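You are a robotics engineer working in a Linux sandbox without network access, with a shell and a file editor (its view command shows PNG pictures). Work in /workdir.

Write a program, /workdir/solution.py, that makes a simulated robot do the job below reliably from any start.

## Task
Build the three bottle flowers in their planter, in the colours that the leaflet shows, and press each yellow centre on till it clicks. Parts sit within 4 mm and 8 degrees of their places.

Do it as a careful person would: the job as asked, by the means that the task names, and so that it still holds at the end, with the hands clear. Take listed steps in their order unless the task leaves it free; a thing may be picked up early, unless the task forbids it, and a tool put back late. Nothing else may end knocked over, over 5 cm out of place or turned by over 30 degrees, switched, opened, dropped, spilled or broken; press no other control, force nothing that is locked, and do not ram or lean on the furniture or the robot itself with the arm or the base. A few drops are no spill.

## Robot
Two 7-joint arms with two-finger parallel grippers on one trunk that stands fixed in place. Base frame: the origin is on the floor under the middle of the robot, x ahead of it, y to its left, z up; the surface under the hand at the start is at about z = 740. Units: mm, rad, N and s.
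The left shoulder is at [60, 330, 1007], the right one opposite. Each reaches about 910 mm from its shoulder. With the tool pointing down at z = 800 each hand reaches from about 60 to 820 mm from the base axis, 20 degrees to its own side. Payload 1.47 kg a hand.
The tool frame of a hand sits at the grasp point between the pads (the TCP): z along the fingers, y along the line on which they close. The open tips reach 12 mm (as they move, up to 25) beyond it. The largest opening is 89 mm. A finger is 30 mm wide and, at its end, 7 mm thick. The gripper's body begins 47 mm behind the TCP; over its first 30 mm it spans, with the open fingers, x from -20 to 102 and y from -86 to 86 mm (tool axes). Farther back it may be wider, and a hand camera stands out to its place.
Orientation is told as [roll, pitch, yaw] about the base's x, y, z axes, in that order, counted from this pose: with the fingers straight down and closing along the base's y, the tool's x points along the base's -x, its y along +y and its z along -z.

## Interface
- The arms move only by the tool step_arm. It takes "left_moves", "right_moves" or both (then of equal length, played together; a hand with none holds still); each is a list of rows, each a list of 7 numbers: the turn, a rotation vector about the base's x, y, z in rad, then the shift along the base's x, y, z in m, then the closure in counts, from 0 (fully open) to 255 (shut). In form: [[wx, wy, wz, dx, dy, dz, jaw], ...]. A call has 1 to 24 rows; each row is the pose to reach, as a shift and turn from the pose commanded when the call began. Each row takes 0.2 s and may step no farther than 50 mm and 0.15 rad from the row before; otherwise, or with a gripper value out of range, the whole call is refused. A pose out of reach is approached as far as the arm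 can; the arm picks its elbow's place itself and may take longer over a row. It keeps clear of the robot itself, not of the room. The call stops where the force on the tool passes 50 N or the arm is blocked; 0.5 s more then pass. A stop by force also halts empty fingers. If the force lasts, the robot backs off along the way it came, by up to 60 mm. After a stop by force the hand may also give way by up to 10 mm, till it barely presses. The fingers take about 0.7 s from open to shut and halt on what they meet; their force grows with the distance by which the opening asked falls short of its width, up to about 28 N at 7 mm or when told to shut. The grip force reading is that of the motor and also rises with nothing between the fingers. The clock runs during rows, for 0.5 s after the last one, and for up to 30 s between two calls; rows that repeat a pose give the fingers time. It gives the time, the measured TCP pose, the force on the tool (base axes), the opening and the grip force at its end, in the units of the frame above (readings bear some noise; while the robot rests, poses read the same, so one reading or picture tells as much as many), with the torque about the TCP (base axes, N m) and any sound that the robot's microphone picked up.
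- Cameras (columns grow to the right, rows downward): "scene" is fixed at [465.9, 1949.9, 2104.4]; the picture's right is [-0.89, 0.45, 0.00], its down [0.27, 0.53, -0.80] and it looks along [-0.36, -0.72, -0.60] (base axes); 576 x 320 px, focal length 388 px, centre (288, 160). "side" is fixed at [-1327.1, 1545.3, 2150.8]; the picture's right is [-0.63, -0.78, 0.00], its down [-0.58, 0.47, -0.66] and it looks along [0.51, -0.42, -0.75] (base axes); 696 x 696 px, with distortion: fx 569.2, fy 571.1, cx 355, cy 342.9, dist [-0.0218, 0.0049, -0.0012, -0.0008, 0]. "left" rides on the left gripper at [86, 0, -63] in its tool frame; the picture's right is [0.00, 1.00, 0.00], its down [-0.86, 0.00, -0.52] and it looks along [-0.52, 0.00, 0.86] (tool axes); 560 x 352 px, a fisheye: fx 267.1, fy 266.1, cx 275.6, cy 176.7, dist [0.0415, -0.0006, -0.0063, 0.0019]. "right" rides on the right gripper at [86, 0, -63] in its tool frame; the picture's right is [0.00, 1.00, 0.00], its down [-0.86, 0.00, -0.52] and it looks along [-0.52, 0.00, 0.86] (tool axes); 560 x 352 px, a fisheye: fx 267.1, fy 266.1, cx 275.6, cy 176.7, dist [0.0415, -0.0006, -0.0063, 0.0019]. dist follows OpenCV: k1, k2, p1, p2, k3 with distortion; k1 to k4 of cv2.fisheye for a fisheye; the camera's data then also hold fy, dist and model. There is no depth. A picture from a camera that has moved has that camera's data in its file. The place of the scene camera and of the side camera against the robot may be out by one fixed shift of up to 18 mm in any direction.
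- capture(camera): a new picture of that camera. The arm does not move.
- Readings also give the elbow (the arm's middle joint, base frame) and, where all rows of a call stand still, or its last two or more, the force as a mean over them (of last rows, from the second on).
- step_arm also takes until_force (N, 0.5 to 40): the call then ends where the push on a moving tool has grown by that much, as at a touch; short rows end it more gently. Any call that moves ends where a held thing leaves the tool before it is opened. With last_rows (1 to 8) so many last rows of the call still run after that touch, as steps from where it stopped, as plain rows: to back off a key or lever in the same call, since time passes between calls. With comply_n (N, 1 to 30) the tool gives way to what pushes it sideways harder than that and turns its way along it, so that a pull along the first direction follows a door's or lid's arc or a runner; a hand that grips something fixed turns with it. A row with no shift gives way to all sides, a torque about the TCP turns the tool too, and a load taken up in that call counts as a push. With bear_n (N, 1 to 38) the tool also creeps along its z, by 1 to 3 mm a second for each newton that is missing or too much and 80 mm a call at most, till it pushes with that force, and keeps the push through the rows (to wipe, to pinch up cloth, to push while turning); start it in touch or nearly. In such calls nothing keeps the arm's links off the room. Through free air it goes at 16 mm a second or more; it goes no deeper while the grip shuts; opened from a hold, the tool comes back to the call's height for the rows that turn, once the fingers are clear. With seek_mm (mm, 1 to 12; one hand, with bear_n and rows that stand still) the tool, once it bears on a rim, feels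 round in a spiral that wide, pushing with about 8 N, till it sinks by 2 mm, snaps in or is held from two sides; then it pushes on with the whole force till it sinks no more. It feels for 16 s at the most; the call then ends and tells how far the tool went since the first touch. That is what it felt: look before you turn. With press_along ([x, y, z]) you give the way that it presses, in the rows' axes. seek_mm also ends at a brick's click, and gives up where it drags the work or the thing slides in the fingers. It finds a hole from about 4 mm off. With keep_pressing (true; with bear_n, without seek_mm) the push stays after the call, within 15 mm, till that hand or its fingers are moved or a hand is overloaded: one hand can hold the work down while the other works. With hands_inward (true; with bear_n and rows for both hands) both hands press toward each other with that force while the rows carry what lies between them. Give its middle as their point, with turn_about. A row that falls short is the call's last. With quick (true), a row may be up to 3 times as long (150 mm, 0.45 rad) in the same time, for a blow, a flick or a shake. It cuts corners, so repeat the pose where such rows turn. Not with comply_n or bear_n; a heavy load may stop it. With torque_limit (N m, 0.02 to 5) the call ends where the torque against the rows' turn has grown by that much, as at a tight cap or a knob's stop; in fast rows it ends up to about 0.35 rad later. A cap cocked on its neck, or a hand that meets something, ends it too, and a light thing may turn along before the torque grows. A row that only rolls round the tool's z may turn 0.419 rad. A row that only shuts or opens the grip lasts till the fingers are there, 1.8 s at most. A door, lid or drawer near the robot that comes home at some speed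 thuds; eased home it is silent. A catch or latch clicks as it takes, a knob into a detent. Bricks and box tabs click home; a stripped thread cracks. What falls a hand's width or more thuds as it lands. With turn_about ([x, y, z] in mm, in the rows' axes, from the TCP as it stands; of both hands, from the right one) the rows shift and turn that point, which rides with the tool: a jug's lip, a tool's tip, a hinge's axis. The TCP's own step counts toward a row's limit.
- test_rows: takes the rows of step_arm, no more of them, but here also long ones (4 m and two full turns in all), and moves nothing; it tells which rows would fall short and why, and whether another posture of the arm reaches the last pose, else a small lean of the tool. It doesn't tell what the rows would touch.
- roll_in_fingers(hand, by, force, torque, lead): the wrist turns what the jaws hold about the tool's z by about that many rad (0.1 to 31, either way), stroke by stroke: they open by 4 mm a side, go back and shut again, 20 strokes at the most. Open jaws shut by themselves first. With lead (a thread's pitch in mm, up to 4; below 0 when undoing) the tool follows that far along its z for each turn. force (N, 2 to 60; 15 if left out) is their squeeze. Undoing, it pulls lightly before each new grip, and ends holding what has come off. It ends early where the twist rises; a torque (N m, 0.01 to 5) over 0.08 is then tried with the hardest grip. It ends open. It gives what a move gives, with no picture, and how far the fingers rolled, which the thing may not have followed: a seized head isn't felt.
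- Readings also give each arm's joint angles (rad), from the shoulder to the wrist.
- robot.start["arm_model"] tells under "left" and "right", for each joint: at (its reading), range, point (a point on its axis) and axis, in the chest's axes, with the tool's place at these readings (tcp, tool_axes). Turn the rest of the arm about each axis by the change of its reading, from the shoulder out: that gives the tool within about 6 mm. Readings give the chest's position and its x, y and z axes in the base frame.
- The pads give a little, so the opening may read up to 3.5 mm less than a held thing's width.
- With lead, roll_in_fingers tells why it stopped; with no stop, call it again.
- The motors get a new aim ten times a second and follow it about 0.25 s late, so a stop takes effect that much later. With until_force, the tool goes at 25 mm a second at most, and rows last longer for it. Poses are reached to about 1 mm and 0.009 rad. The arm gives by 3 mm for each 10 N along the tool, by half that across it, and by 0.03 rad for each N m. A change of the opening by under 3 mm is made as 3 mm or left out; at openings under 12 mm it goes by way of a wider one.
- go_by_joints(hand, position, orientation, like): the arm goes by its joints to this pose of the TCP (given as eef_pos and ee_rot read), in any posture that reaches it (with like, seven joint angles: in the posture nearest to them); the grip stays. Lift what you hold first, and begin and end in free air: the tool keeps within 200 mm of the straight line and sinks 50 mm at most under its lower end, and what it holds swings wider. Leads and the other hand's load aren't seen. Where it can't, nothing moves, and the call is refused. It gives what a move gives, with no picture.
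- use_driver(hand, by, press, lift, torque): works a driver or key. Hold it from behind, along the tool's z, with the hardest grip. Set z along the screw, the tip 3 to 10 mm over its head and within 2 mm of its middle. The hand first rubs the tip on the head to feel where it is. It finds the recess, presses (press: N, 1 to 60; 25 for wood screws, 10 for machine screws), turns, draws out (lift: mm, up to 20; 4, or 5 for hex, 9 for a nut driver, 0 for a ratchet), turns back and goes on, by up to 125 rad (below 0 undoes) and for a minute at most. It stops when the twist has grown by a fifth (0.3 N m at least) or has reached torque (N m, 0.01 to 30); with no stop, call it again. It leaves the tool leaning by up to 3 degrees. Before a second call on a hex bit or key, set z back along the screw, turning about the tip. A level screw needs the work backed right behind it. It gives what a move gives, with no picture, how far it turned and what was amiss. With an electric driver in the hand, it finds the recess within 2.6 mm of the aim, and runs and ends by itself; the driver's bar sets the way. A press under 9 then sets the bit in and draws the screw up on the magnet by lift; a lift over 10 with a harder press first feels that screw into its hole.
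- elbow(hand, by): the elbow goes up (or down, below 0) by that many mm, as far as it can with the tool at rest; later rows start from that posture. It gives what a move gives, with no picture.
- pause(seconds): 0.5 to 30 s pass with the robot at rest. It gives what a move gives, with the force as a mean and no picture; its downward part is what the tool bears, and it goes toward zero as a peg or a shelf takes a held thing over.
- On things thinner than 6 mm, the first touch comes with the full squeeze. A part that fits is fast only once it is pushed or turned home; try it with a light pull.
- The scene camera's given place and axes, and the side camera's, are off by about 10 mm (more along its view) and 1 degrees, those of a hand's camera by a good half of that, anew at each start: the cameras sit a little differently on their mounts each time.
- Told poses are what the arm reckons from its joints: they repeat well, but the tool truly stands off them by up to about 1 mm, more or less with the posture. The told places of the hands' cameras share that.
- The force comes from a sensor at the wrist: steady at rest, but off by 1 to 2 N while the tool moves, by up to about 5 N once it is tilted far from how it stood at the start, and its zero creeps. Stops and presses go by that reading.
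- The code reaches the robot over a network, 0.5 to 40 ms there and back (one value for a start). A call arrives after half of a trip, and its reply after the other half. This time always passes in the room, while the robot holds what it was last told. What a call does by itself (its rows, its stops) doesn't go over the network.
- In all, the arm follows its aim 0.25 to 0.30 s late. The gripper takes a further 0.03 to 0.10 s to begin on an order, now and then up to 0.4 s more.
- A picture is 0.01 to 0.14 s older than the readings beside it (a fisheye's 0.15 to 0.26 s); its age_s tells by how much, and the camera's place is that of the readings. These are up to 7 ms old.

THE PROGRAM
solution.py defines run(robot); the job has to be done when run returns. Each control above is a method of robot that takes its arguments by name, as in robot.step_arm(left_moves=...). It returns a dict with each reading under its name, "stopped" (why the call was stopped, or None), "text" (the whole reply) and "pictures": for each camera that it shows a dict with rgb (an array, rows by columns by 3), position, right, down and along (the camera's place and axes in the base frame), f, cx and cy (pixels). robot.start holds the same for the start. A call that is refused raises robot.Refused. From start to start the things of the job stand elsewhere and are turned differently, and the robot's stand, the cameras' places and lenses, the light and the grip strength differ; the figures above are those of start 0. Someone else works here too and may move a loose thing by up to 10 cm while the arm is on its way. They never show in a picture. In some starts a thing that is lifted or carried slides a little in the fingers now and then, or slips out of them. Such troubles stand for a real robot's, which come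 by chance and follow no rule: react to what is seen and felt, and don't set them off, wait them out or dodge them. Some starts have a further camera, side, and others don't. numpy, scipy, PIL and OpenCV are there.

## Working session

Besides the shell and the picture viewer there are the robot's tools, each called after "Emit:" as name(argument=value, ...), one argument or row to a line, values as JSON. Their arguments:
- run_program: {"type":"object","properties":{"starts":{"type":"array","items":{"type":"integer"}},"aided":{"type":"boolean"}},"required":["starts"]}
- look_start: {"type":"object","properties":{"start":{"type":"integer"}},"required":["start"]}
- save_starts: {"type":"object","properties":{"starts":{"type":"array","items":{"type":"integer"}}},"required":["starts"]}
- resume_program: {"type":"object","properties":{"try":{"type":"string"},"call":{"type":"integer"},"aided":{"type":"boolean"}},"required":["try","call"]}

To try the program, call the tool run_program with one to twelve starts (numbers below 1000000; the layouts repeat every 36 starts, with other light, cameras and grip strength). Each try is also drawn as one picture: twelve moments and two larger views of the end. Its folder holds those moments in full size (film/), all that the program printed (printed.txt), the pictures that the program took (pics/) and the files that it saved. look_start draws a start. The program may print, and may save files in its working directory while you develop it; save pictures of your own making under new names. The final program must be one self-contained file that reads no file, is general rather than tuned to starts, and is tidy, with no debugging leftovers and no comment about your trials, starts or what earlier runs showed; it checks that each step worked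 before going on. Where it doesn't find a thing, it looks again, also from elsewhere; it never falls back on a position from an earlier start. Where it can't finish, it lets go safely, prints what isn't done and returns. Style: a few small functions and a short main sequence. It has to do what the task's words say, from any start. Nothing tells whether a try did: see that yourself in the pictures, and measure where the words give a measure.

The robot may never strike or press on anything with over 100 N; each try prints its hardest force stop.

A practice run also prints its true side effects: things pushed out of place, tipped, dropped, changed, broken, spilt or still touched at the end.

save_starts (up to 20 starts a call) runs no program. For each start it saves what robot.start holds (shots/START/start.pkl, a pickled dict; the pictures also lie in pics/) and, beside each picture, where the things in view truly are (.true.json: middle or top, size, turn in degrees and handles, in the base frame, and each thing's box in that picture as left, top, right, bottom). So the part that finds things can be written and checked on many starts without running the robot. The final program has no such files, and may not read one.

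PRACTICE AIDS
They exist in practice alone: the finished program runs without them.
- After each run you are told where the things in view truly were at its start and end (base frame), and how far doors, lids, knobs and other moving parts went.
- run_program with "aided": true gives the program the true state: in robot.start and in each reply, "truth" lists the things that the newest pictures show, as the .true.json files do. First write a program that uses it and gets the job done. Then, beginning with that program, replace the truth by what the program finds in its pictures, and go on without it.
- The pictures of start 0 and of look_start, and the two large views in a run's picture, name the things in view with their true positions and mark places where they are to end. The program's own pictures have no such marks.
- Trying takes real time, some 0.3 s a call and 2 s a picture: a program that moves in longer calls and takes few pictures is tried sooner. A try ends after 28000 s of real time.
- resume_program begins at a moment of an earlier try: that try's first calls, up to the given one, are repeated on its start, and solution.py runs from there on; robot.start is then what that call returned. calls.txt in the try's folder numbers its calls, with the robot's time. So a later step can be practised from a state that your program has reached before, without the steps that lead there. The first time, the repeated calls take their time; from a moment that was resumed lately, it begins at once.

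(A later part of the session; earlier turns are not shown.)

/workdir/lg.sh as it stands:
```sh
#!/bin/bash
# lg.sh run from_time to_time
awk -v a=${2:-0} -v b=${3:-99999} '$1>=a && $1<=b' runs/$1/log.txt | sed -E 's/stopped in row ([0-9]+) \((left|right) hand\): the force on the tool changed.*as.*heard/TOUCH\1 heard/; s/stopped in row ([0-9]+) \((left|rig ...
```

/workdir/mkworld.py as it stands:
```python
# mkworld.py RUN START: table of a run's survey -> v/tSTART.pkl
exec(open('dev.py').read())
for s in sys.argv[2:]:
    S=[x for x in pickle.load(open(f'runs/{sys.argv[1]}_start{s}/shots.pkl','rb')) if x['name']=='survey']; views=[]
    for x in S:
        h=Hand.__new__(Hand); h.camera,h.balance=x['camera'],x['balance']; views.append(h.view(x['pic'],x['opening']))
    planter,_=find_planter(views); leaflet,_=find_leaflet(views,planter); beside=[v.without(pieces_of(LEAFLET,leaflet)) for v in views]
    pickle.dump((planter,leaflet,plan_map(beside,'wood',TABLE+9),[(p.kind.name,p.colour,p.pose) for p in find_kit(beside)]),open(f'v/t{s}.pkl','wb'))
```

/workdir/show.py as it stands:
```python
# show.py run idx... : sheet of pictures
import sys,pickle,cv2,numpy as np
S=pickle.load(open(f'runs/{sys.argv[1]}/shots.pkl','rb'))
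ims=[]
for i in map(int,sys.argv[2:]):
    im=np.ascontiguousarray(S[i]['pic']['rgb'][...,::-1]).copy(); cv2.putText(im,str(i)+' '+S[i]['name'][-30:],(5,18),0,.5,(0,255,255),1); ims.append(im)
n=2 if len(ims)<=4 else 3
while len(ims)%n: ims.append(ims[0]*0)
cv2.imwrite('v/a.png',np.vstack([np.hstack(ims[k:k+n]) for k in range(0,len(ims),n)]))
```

Emit:
run_program(
  starts=[131,133,134,135,136,137,138,139],
)

```text
start 131: the program ran to its end; ended at 1276 s after 720 calls; force stops 0; side effects: none; picture: runs/028_start131/film.png
truly, at the start (base frame, mm): plaster planter middle [640.0, 100.0, 780.0], turned -90.0 degrees; flower stem middle [574.0, -313.0, 826.0], turned -90.0 degrees; leaf sleeve middle [568.0, -231.0, 787.0], turned -90.0 degrees; large petal ring middle [686.0, 481.0, 759.0], turned 123.0 degrees; small petal ring middle [733.0, 215.0, 749.0], turned 34.0 degrees; flower stem middle [659.0, -314.0, 826.0], turned -90.0 degrees; leaf sleeve middle [660.0, -232.0, 787.0], turned -90.0 degrees; large petal ring middle [520.0, 230.0, 749.0], turned 58.0 degrees; small petal ring middle [739.0, 132.0, 749.0], turned 91.0 degrees; flower stem middle [744.0, -314.0, 826.0], turned -90.0 degrees; leaf sleeve middle [752.0, -232.0, 787.0], turned -90.0 degrees; large petal ring middle [494.0, 543.0, 753.0], turned 0.0 degrees; small petal ring middle [581.0, 438.0, 758.0], turned -103.0 degrees; flower centre middle [560.0, 8.0, 747.0], turned 78.0 degrees; flower centre middle [787.0, -15.0, 747.0], turned 15.0 degrees; flower centre middle [487.0, -15.0, 747.0], turned -155.0 degrees
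truly, at the end (base frame, mm): plaster planter middle [640.0, 100.0, 780.0], turned -90.0 degrees; flower stem middle [641.0, 194.0, 847.0], turned -28.0 degrees; leaf sleeve middle [641.0, 193.0, 838.0], turned -65.0 degrees; large petal ring middle [641.0, 194.0, 885.0], turned 150.0 degrees; small petal ring middle [642.0, 196.0, 904.0], turned 84.0 degrees; flower stem middle [640.0, 100.0, 867.0], turned -119.0 degrees; leaf sleeve middle [641.0, 6.0, 824.0], turned -65.0 degrees; large petal ring middle [641.0, 100.0, 905.0], turned 91.0 degrees; small petal ring middle [641.0, 102.0, 924.0], turned 84.0 degrees; flower stem middle [640.0, 6.0, 833.0], turned -73.0 degrees; leaf sleeve middle [641.0, 100.0, 858.0], turned -62.0 degrees; large petal ring middle [641.0, 6.0, 871.0], turned 150.0 degrees; small petal ring middle [641.0, 8.0, 890.0], turned 82.0 degrees; flower centre middle [641.0, 6.0, 907.0], turned -13.0 degrees; flower centre middle [641.0, 100.0, 941.0], turned 15.0 degrees; flower centre middle [641.0, 194.0, 921.0], turned -131.0 degrees
DROP 200 green stem [ 629. -185.  866.]
heard 201 thud
Going on after a setback: the green stem has slipped out of the fingers
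DROP 770 blue small ring [581. 441. 908.]
heard 771 thud
Going on after a setback: the blue small ring has slipped out of the fingers
DROP 940 yellow centre [561.   9. 974.]
heard 942 thud
Going on after a setback: the yellow centre has slipped out of the fingers
Going on after a setback: the yellow centre had to be set right first
All three flowers are built.
real 1989 cpu 157 pics 165

start 133: the program ran to its end; ended at 1257 s after 711 calls; force stops 0; side effects: none; picture: runs/028_start133/film.png
truly, at the start (base frame, mm): plaster planter middle [547.0, -69.0, 780.0], turned -88.0 degrees; flower stem middle [479.0, -464.0, 826.0], turned -89.0 degrees; leaf sleeve middle [472.0, -382.0, 787.0], turned -89.0 degrees; large petal ring middle [820.0, 337.0, 749.0], turned 168.0 degrees; small petal ring middle [722.0, 248.0, 753.0], turned -85.0 degrees; flower stem middle [564.0, -463.0, 826.0], turned -89.0 degrees; leaf sleeve middle [564.0, -381.0, 787.0], turned -89.0 degrees; large petal ring middle [617.0, 197.0, 758.0], turned 7.0 degrees; small petal ring middle [653.0, -68.0, 749.0], turned 85.0 degrees; flower stem middle [649.0, -462.0, 826.0], turned -89.0 degrees; leaf sleeve middle [656.0, -380.0, 787.0], turned -89.0 degrees; large petal ring middle [636.0, 436.0, 749.0], turned -34.0 degrees; small petal ring middle [398.0, 37.0, 749.0], turned 149.0 degrees; flower centre middle [575.0, -497.0, 756.0], turned 177.0 degrees; flower centre middle [654.0, 25.0, 747.0], turned 22.0 degrees; flower centre middle [693.0, -155.0, 747.0], turned -139.0 degrees
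truly, at the end (base frame, mm): plaster planter middle [547.0, -69.0, 780.0], turned -88.0 degrees; flower stem middle [551.0, -163.0, 833.0], turned -68.0 degrees; leaf sleeve middle [551.0, -164.0, 824.0], turned -62.0 degrees; large petal ring middle [543.0, 24.0, 885.0], turned 152.0 degrees; small petal ring middle [545.0, 23.0, 904.0], turned -57.0 degrees; flower stem middle [543.0, 25.0, 847.0], turned 155.0 degrees; leaf sleeve middle [544.0, 24.0, 838.0], turned -63.0 degrees; large petal ring middle [548.0, -69.0, 905.0], turned -28.0 degrees; small petal ring middle [549.0, -71.0, 924.0], turned -57.0 degrees; flower stem middle [547.0, -69.0, 867.0], turned -86.0 degrees; leaf sleeve middle [548.0, -70.0, 858.0], turned -62.0 degrees; large petal ring middle [550.0, -163.0, 871.0], turned -147.0 degrees; small petal ring middle [551.0, -161.0, 890.0], turned 87.0 degrees; flower centre middle [543.0, 24.0, 921.0], turned -114.0 degrees; flower centre middle [548.0, -69.0, 941.0], turned 43.0 degrees; flower centre middle [551.0, -163.0, 907.0], turned -154.0 degrees
DROP 189 green stem [ 562. -441.  978.]
heard 191 thud
Going on after a setback: the green stem has slipped out of the fingers
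DROP 438 green sleeve [ 547. -103.  973.]
heard 440 thud
Going on after a setback: the green sleeve has slipped out of the fingers
Going on after a setback: the green sleeve had to be set right first
DROP 1112 yellow centre [ 574. -496.  978.]
heard 1114 thud
Going on after a setback: the yellow centre has slipped out of the fingers
All three flowers are built.
real 1934 cpu 168 pics 157

start 134: the program ran to its end; ended at 1011 s after 543 calls; force stops 0; side effects: none; picture: runs/028_start134/film.png
truly, at the start (base frame, mm): plaster planter middle [590.0, -32.0, 780.0], turned -88.0 degrees; flower stem middle [539.0, -457.0, 826.0], turned -85.0 degrees; leaf sleeve middle [525.0, -376.0, 787.0], turned -85.0 degrees; large petal ring middle [617.0, 395.0, 758.0], turned -169.0 degrees; small petal ring middle [412.0, 230.0, 749.0], turned -158.0 degrees; flower stem middle [624.0, -449.0, 826.0], turned -85.0 degrees; leaf sleeve middle [616.0, -368.0, 787.0], turned -85.0 degrees; large petal ring middle [527.0, 271.0, 758.0], turned -130.0 degrees; small petal ring middle [745.0, 410.0, 749.0], turned 74.0 degrees; flower stem middle [708.0, -442.0, 826.0], turned -85.0 degrees; leaf sleeve middle [708.0, -360.0, 787.0], turned -85.0 degrees; large petal ring middle [467.0, 92.0, 749.0], turned -148.0 degrees; small petal ring middle [691.0, 43.0, 749.0], turned -164.0 degrees; flower centre middle [733.0, -100.0, 747.0], turned -30.0 degrees; flower centre middle [428.0, -346.0, 747.0], turned 156.0 degrees; flower centre middle [581.0, -270.0, 756.0], turned -137.0 degrees
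truly, at the end (base frame, mm): plaster planter middle [590.0, -32.0, 780.0], turned -88.0 degrees; flower stem middle [590.0, -32.0, 867.0], turned -50.0 degrees; leaf sleeve middle [591.0, -33.0, 858.0], turned -64.0 degrees; large petal ring middle [587.0, 63.0, 885.0], turned 151.0 degrees; small petal ring middle [586.0, 64.0, 904.0], turned 158.0 degrees; flower stem middle [587.0, 62.0, 847.0], turned -71.0 degrees; leaf sleeve middle [593.0, -127.0, 824.0], turned -62.0 degrees; large petal ring middle [590.0, -32.0, 905.0], turned -149.0 degrees; small petal ring middle [592.0, -32.0, 924.0], turned 13.0 degrees; flower stem middle [593.0, -126.0, 833.0], turned -82.0 degrees; leaf sleeve middle [587.0, 61.0, 838.0], turned -63.0 degrees; large petal ring middle [593.0, -126.0, 871.0], turned -88.0 degrees; small petal ring middle [648.0, 26.0, 751.0], turned 91.0 degrees; flower centre middle [733.0, -100.0, 747.0], turned -30.0 degrees; flower centre middle [428.0, -346.0, 747.0], turned 156.0 degrees; flower centre middle [581.0, -269.0, 756.0], turned -137.0 degrees
Going on after a setback: the fingers missed the pink large ring
DROP 538 purple large ring [616. 394. 954.]
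heard 540 thud
Going on after a setback: the purple large ring has slipped out of the fingers
Going on after a setback: the purple large ring had to be set right first
DROP 790 blue small ring [624. -11. 990.]
heard 791 thud, thud
Going on after a setback: the blue small ring has slipped out of the fingers
Stopped: the blue small ring is out of reach
Not in place: blue small ring, yellow centre, yellow centre, yellow centre
real 1578 cpu 181 pics 133

start 135: the program ran to its end; ended at 1007 s after 542 calls; force stops 0; side effects: none; picture: runs/028_start135/film.png
truly, at the start (base frame, mm): plaster planter middle [541.0, 124.0, 780.0], turned -86.0 degrees; flower stem middle [455.0, -295.0, 826.0], turned -90.0 degrees; leaf sleeve middle [448.0, -213.0, 787.0], turned -90.0 degrees; large petal ring middle [572.0, 324.0, 758.0], turned 108.0 degrees; small petal ring middle [575.0, 573.0, 749.0], turned 30.0 degrees; flower stem middle [540.0, -295.0, 826.0], turned -90.0 degrees; leaf sleeve middle [540.0, -213.0, 787.0], turned -90.0 degrees; large petal ring middle [425.0, 593.0, 749.0], turned 41.0 degrees; small petal ring middle [645.0, 196.0, 749.0], turned -148.0 degrees; flower stem middle [625.0, -295.0, 826.0], turned -90.0 degrees; leaf sleeve middle [632.0, -213.0, 787.0], turned -90.0 degrees; large petal ring middle [690.0, 503.0, 756.0], turned 42.0 degrees; small petal ring middle [673.0, 387.0, 758.0], turned -174.0 degrees; flower centre middle [423.0, 102.0, 747.0], turned -136.0 degrees; flower centre middle [725.0, -184.0, 747.0], turned -118.0 degrees; flower centre middle [364.0, -234.0, 747.0], turned -27.0 degrees
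truly, at the end (base frame, mm): plaster planter middle [540.0, 124.0, 780.0], turned -86.0 degrees; flower stem middle [541.0, 124.0, 867.0], turned -76.0 degrees; leaf sleeve middle [534.0, 217.0, 838.0], turned -61.0 degrees; large petal ring middle [534.0, 218.0, 885.0], turned 94.0 degrees; small petal ring middle [536.0, 219.0, 904.0], turned 17.0 degrees; flower stem middle [548.0, 31.0, 833.0], turned -95.0 degrees; leaf sleeve middle [548.0, 30.0, 824.0], turned -60.0 degrees; large petal ring middle [541.0, 124.0, 905.0], turned 34.0 degrees; small petal ring middle [540.0, 122.0, 924.0], turned -128.0 degrees; flower stem middle [534.0, 218.0, 847.0], turned -27.0 degrees; leaf sleeve middle [541.0, 123.0, 858.0], turned -61.0 degrees; large petal ring middle [548.0, 31.0, 871.0], turned 35.0 degrees; small petal ring middle [547.0, 32.0, 890.0], turned 160.0 degrees; flower centre middle [482.0, 196.0, 747.0], turned 142.0 degrees; flower centre middle [725.0, -184.0, 747.0], turned -118.0 degrees; flower centre middle [364.0, -234.0, 747.0], turned -27.0 degrees
DROP 202 green stem [ 465. -165.  849.]
heard 204 thud
Going on after a setback: the green stem has slipped out of the fingers
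DROP 459 green sleeve [ 533. -164.  940.]
heard 461 thud
Going on after a setback: the green sleeve has slipped out of the fingers
DROP 887 yellow centre [476. 222. 953.]
heard 889 thud
Going on after a setback: the yellow centre has slipped out of the fingers
Going on after a setback: no room to grip the yellow centre
Stopped: the yellow centre is out of reach
Not in place: yellow centre, yellow centre, yellow centre
real 1496 cpu 158 pics 133

start 136: the program ran to its end; ended at 1137 s after 674 calls; force stops 0; side effects: none; picture: runs/028_start136/film.png
truly, at the start (base frame, mm): plaster planter middle [571.0, -114.0, 780.0], turned -84.0 degrees; flower stem middle [505.0, -495.0, 826.0], turned -90.0 degrees; leaf sleeve middle [498.0, -413.0, 787.0], turned -90.0 degrees; large petal ring middle [619.0, 380.0, 749.0], turned 110.0 degrees; small petal ring middle [445.0, 212.0, 753.0], turned 138.0 degrees; flower stem middle [590.0, -495.0, 826.0], turned -90.0 degrees; leaf sleeve middle [590.0, -413.0, 787.0], turned -90.0 degrees; large petal ring middle [511.0, 422.0, 749.0], turned -99.0 degrees; small petal ring middle [729.0, 148.0, 758.0], turned -161.0 degrees; flower stem middle [675.0, -495.0, 826.0], turned -90.0 degrees; leaf sleeve middle [682.0, -413.0, 787.0], turned -90.0 degrees; large petal ring middle [785.0, 317.0, 749.0], turned -125.0 degrees; small petal ring middle [430.0, 32.0, 749.0], turned -98.0 degrees; flower centre middle [735.0, -147.0, 747.0], turned 170.0 degrees; flower centre middle [707.0, -39.0, 747.0], turned 134.0 degrees; flower centre middle [805.0, -526.0, 747.0], turned 45.0 degrees
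truly, at the end (base frame, mm): plaster planter middle [571.0, -114.0, 780.0], turned -84.0 degrees; flower stem middle [561.0, -21.0, 847.0], turned -94.0 degrees; leaf sleeve middle [572.0, -115.0, 858.0], turned -59.0 degrees; large petal ring middle [561.0, -21.0, 885.0], turned 94.0 degrees; small petal ring middle [561.0, -20.0, 904.0], turned 90.0 degrees; flower stem middle [581.0, -207.0, 833.0], turned -71.0 degrees; leaf sleeve middle [561.0, -21.0, 838.0], turned -59.0 degrees; large petal ring middle [572.0, -114.0, 905.0], turned -84.0 degrees; small petal ring middle [570.0, -114.0, 924.0], turned 162.0 degrees; flower stem middle [571.0, -114.0, 867.0], turned 109.0 degrees; leaf sleeve middle [581.0, -208.0, 824.0], turned -58.0 degrees; large petal ring middle [581.0, -207.0, 871.0], turned 156.0 degrees; small petal ring middle [580.0, -208.0, 890.0], turned -128.0 degrees; flower centre middle [561.0, -21.0, 921.0], turned 170.0 degrees; flower centre middle [571.0, -114.0, 941.0], turned -75.0 degrees; flower centre middle [581.0, -207.0, 907.0], turned 14.0 degrees
DROP 107 green stem [ 534. -202.  802.]
Going on after a setback: the green stem has slipped out of the fingers
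DROP 654 purple large ring [595. 168. 954.]
heard 656 thud
Going on after a setback: the purple large ring has slipped out of the fingers
DROP 905 yellow centre [535.  20. 938.]
heard 907 thud
Going on after a setback: the yellow centre has slipped out of the fingers
All three flowers are built.
real 1726 cpu 139 pics 157

start 137: the program ran to its end; ended at 1104 s after 624 calls; force stops 0; side effects: none; picture: runs/028_start137/film.png
truly, at the start (base frame, mm): plaster planter middle [563.0, 70.0, 780.0], turned -96.0 degrees; flower stem middle [522.0, -338.0, 826.0], turned -89.0 degrees; leaf sleeve middle [514.0, -256.0, 787.0], turned -89.0 degrees; large petal ring middle [855.0, 341.0, 749.0], turned -15.0 degrees; small petal ring middle [455.0, 82.0, 749.0], turned 76.0 degrees; flower stem middle [607.0, -336.0, 826.0], turned -89.0 degrees; leaf sleeve middle [606.0, -254.0, 787.0], turned -89.0 degrees; large petal ring middle [471.0, 443.0, 758.0], turned -126.0 degrees; small petal ring middle [428.0, 299.0, 749.0], turned -91.0 degrees; flower stem middle [692.0, -334.0, 826.0], turned -89.0 degrees; leaf sleeve middle [698.0, -252.0, 787.0], turned -89.0 degrees; large petal ring middle [611.0, 456.0, 758.0], turned -96.0 degrees; small petal ring middle [697.0, 269.0, 758.0], turned 78.0 degrees; flower centre middle [517.0, -501.0, 747.0], turned -134.0 degrees; flower centre middle [695.0, -421.0, 747.0], turned -163.0 degrees; flower centre middle [739.0, 150.0, 747.0], turned -69.0 degrees
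truly, at the end (base frame, mm): plaster planter middle [564.0, 70.0, 780.0], turned -96.0 degrees; flower stem middle [554.0, -23.0, 833.0], turned -82.0 degrees; leaf sleeve middle [574.0, 163.0, 838.0], turned -71.0 degrees; large petal ring middle [573.0, 164.0, 885.0], turned -97.0 degrees; small petal ring middle [574.0, 166.0, 904.0], turned 78.0 degrees; flower stem middle [573.0, 164.0, 847.0], turned -38.0 degrees; leaf sleeve middle [554.0, -24.0, 824.0], turned -70.0 degrees; large petal ring middle [564.0, 70.0, 905.0], turned -156.0 degrees; small petal ring middle [562.0, 69.0, 924.0], turned -138.0 degrees; leaf sleeve middle [564.0, 69.0, 858.0], turned -70.0 degrees; large petal ring middle [554.0, -22.0, 871.0], turned -155.0 degrees; small petal ring middle [557.0, 51.0, 937.0], turned 58.0 degrees; flower centre middle [517.0, -501.0, 747.0], turned -134.0 degrees; flower centre middle [695.0, -421.0, 747.0], turned -163.0 degrees; flower centre middle [739.0, 150.0, 747.0], turned -69.0 degrees; flower first parts board middle [604.0, 384.0, 750.0], turned -96.0 degrees
DROP 105 green stem [556.  63. 856.]
Going on after a setback: the green stem is not on its flower
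DROP 437 green sleeve [ 580. -205.  941.]
heard 438 thud
Going on after a setback: the green sleeve has slipped out of the fingers
DROP 856 blue small ring [551.  55. 990.]
Going on after a setback: the blue small ring has slipped out of the fingers
Stopped: the blue small ring is lost
Not in place: blue small ring, yellow centre, yellow centre, yellow centre
real 1613 cpu 184 pics 149

start 138: the program ran to its end; ended at 1105 s after 632 calls; force stops 0; side effects: none; picture: runs/028_start138/film.png
truly, at the start (base frame, mm): plaster planter middle [478.0, 124.0, 780.0], turned -93.0 degrees; flower stem middle [376.0, -276.0, 826.0], turned -97.0 degrees; leaf sleeve middle [379.0, -194.0, 787.0], turned -97.0 degrees; large petal ring middle [613.0, 562.0, 755.0], turned 109.0 degrees; small petal ring middle [377.0, 65.0, 749.0], turned 171.0 degrees; flower stem middle [460.0, -286.0, 826.0], turned -97.0 degrees; leaf sleeve middle [470.0, -205.0, 787.0], turned -97.0 degrees; large petal ring middle [591.0, 402.0, 759.0], turned -36.0 degrees; small petal ring middle [333.0, 569.0, 749.0], turned -179.0 degrees; flower stem middle [544.0, -297.0, 826.0], turned -97.0 degrees; leaf sleeve middle [561.0, -216.0, 787.0], turned -97.0 degrees; large petal ring middle [474.0, 489.0, 758.0], turned -86.0 degrees; small petal ring middle [315.0, 265.0, 749.0], turned -143.0 degrees; flower centre middle [722.0, -213.0, 747.0], turned 11.0 degrees; flower centre middle [436.0, -433.0, 747.0], turned 121.0 degrees; flower centre middle [586.0, 206.0, 747.0], turned -44.0 degrees
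truly, at the end (base frame, mm): plaster planter middle [478.0, 124.0, 780.0], turned -93.0 degrees; flower stem middle [473.0, 31.0, 833.0], turned -102.0 degrees; leaf sleeve middle [478.0, 123.0, 858.0], turned -68.0 degrees; large petal ring middle [483.0, 218.0, 885.0], turned -152.0 degrees; small petal ring middle [484.0, 219.0, 904.0], turned 10.0 degrees; leaf sleeve middle [483.0, 217.0, 838.0], turned -69.0 degrees; large petal ring middle [478.0, 124.0, 905.0], turned -93.0 degrees; small petal ring middle [477.0, 125.0, 924.0], turned 152.0 degrees; flower stem middle [478.0, 124.0, 867.0], turned -97.0 degrees; leaf sleeve middle [473.0, 30.0, 824.0], turned -68.0 degrees; large petal ring middle [474.0, 31.0, 871.0], turned -32.0 degrees; small petal ring middle [472.0, 30.0, 890.0], turned -134.0 degrees; flower centre middle [473.0, 31.0, 907.0], turned 38.0 degrees; flower centre middle [478.0, 124.0, 941.0], turned -154.0 degrees; flower centre middle [482.0, 218.0, 921.0], turned 29.0 degrees; flower first parts board middle [478.0, 417.0, 750.0], turned -86.0 degrees
DROP 360 green sleeve [ 539. -162.  942.]
heard 362 thud
Going on after a setback: the green sleeve has slipped out of the fingers
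DROP 598 purple large ring [500. 370. 956.]
heard 600 thud
Going on after a setback: the purple large ring has slipped out of the fingers
DROP 713 orange small ring [405. 148. 981.]
heard 714 thud
Going on after a setback: the orange small ring has slipped out of the fingers
All three flowers are built.
real 1756 cpu 155 pics 150

start 139: the program ran to its end; ended at 1677 s after 975 calls; force stops 0; side effects: none; picture: runs/028_start139/film.png
truly, at the start (base frame, mm): plaster planter middle [459.0, 91.0, 780.0], turned -76.0 degrees; flower stem middle [389.0, -287.0, 826.0], turned -90.0 degrees; leaf sleeve middle [382.0, -205.0, 787.0], turned -90.0 degrees; large petal ring middle [606.0, 274.0, 751.0], turned 130.0 degrees; small petal ring middle [325.0, 55.0, 749.0], turned 11.0 degrees; flower stem middle [474.0, -286.0, 826.0], turned -90.0 degrees; leaf sleeve middle [474.0, -204.0, 787.0], turned -90.0 degrees; large petal ring middle [360.0, 471.0, 758.0], turned -79.0 degrees; small petal ring middle [345.0, 228.0, 749.0], turned 88.0 degrees; flower stem middle [559.0, -285.0, 826.0], turned -90.0 degrees; leaf sleeve middle [566.0, -203.0, 787.0], turned -90.0 degrees; large petal ring middle [491.0, 498.0, 758.0], turned -91.0 degrees; small petal ring middle [628.0, 576.0, 749.0], turned -62.0 degrees; flower centre middle [659.0, -30.0, 747.0], turned -6.0 degrees; flower centre middle [598.0, -117.0, 756.0], turned 63.0 degrees; flower centre middle [620.0, -239.0, 753.0], turned 44.0 degrees
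truly, at the end (base frame, mm): plaster planter middle [459.0, 91.0, 780.0], turned -76.0 degrees; flower stem middle [483.0, 0.0, 833.0], turned -60.0 degrees; leaf sleeve middle [483.0, -1.0, 824.0], turned -51.0 degrees; large petal ring middle [436.0, 184.0, 885.0], turned 43.0 degrees; small petal ring middle [437.0, 182.0, 904.0], turned -46.0 degrees; flower stem middle [436.0, 183.0, 847.0], turned 120.0 degrees; leaf sleeve middle [461.0, 90.0, 858.0], turned -51.0 degrees; large petal ring middle [461.0, 90.0, 905.0], turned -76.0 degrees; small petal ring middle [460.0, 93.0, 924.0], turned 98.0 degrees; flower stem middle [460.0, 91.0, 867.0], turned -63.0 degrees; leaf sleeve middle [437.0, 182.0, 838.0], turned -52.0 degrees; large petal ring middle [483.0, -1.0, 871.0], turned -136.0 degrees; small petal ring middle [483.0, -2.0, 890.0], turned -118.0 degrees; flower centre middle [483.0, -1.0, 907.0], turned -5.0 degrees; flower centre middle [436.0, 183.0, 921.0], turned 91.0 degrees; flower centre middle [461.0, 91.0, 941.0], turned 38.0 degrees
DROP 147 green stem [397. 127. 855.]
heard 148 thud
Going on after a setback: the green stem has slipped out of the fingers
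DROP 842 purple large ring [401. 211. 940.]
Going on after a setback: the purple large ring has slipped out of the fingers
Going on after a setback: the purple large ring had to be set right first
Going on after a setback: the white small ring is not where it was
Going on after a setback: the orange small ring is not where it was
DROP 1355 blue small ring [626. 577. 862.]
heard 1356 thud
Going on after a setback: the blue small ring has slipped out of the fingers
heard 1419 thud
Going on after a setback: the blue small ring has slipped out of the fingers
All three flowers are built.
real 2413 cpu 217 pics 199
```

```bash
cd /workdir; for a in "134 785 1100" "135 885 1100" "137 850 1200"; do set -- $a; echo == $1; ./lg.sh 028_start$1 $2 $3 | awk '!/^ *[0-9]+ [lr] / || /TOUCH|heard|stopped/' | cut -c1-130 | grep -v "SETBACK\|adjust\|sits" | head -34; done; python3 mkworld.py 028 134 135 137
```

```text
== 134
 785 pic 106
 785 fit ['blue'] [-15.7 -0.5 33.5] ax[0.6 0.1 -0.8] yaw -93 d [0.8 -0.4 0.] share 0.88
 785 settle ['blue'] [-15.7 -0.4 33.5] ax[0.6 0.1 -0.8] yaw -95 d [0. 0.1 -0.1] share 0.89
 785 fit ['blue'] [-15.7 -0.5 33.5] ax[0.6 0.1 -0.8] yaw -93 d [0. 0. 0.] share 0.87
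 785 put_on 0
 785 bring 0
 790 DROP blue small ring [623.7 -11.3 989.6] ax[-2.1 -0.1] yaw 19
 791 l [620.8 -5.9 1026.] h-57 l35 F [0.1 0.3 0.5] w 24.8 j3 -0.1 heard: thud, thud
 793 search blue small ring
 793 look_for blue small ring
 798 pic 107
 801 pic 108
 805 pic 109
 805 settle ['blue'] [645.1 25.4 756.1] ax[19.6 35.1] yaw 17 d [1.5 -19.9 11.1] share 0.30
 826 look_for blue small ring
 834 pic 110
 838 swing
 844 pic 111
 856 pic 112
 856 settle ['blue'] [643.9 25.7 741.7] ax[12.6 -4.8] yaw 19 d [-9.6 3.8 -3.3] share 0.71
 856 look_for blue small ring
 870 swing
 878 pic 113
 887 pic 114
 896 pic 115
 896 settle ['blue'] [643.8 25.2 741.8] ax[13.5 -4.8] yaw 20 d [-2.3 1.1 -3.2] share 0.91
 896 settle ['blue'] [643.8 25.2 741.7] ax[13.8 -4.8] yaw 20 d [-0.2 -0.4 0.] share 0.91
 896 pic 116
 896 settle ['red'] [591.2 -126.2 860.2] ax[0. -0.] yaw 32 d [0.1 -0.5 -1.7] share 0.91
 896 pic 117
 896 settle ['pink'] [588.5 -31.8 895.2] ax[-0. -0.1] yaw -29 d [-1.6 -0.2 -2.] share 0.88
 896 pic 118
 896 settle ['purple'] [585.3 63.3 875.5] ax[-0.1 0.] yaw 31 d [-1.2 -0.6 -1.5] share 0.81
 896 add_next
== 135
 887 DROP yellow centre [475.6 221.7 953.] ax[-0.1 0.] yaw -19
 889 l [476.5 222.1 982.3] h40 l17 F [0. 0.2 0.5] w 34.8 j3 -0.1 heard: thud
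 891 search yellow centre
 891 look_for yellow centre
 894 pic 121
 898 pic 122
 912 pic 123
 912 settle ['yellow'] [483.1 196.7 743.1] ax[0.1 -3.] yaw -4 d [0.3 0.3 -1.9] share 0.89
 912 look_for yellow centre
 919 pic 124
 927 pic 125
 936 pic 126
 936 settle ['yellow'] [482.5 195.7 743.7] ax[0.1 -3.5] yaw -4 d [0.1 0.7 -1.3] share 0.66
 936 settle ['yellow'] [482.5 194.9 756.2] ax[0. 0.1 -1.] yaw 7 d [-0.6 -1. -0.9] share 0.66
 936 pic 127
 936 settle ['white'] [541.4 123.8 915.1] ax[0. 0.] yaw 16 d [0. 0. 0.] share 0.00
 946 pic 128
 946 settle ['white'] [541.6 123.2 916.9] ax[-0. -0.] yaw 16 d [0.2 -0.6 1.8] share 0.96
 946 pic 129
 946 settle ['orange'] [535.6 218.1 895.6] ax[0. -0.1] yaw 16 d [0.9 -0.3 0.4] share 0.93
 946 add_next
 946 rearrange yellow centre
 957 fetch yellow centre
 959 look_for yellow centre
 971 pic 130
 979 pic 131
 986 pic 132
 986 settle ['yellow'] [482.3 194.9 742.2] ax[0.7 -0.9] yaw -0 d [0.3 0.2 -2.8] share 0.84
 986 settle ['yellow'] [482.5 194.7 754.7] ax[-0. 0. -1.] yaw 63 d [-0.1 -0.2 -3.] share 0.84
 986 add_next
 986 rearrange yellow centre
 986 drag yellow centre
== 137
 850 pic 118
 850 fit ['blue'] [-11.3 -0.1 35.8] ax[0.3 0. -0.9] yaw 138 d [-0.4 0.5 -0.3] share 0.91
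 850 settle ['blue'] [-11.3 -0. 35.9] ax[0.3 -0. -0.9] yaw 138 d [-0. 0.1 0.] share 0.91
 850 fit ['blue'] [-11.3 -0.1 35.8] ax[0.3 0. -0.9] yaw 138 d [0. 0. 0.] share 0.91
 850 put_on 0
 850 bring 0
 856 DROP blue small ring [551.3 55.2 990.2] ax[0.4 0.1] yaw 6
 860 search blue small ring
 860 look_for blue small ring
 865 pic 119
 868 swing
 875 pic 120
 881 pic 121
 881 settle ['blue'] [555.3 54.9 930.4] ax[1.7 -30.7] yaw -9 d [-2.6 10.2 185.4] share 0.84
 881 look_for blue small ring
 890 swing
 894 pic 122
 898 pic 123
 908 pic 124
 908 settle ['blue'] [555.4 55. 930.1] ax[1.5 -31.] yaw -9 d [0.1 0.1 -0.3] share 0.84
 908 look_for blue small ring
 914 swing
 919 pic 125
 926 pic 126
 933 pic 127
 933 look_for blue small ring
 944 pic 128
 948 pic 129
 960 pic 130
 969 look_for blue small ring
 975 pic 131
 981 pic 132
 988 pic 133
 988 look_for blue small ring
```

```bash
cd /workdir && python3 show.py 028_start137 119 120 121 122 123 124 && cp v/a.png v/b.png && python3 show.py 028_start134 107 108 109 113 114 115 && cp v/a.png v/c.png && python3 show.py 028_start135 121 122 123 130 131 132
```

```text
(no output)
```

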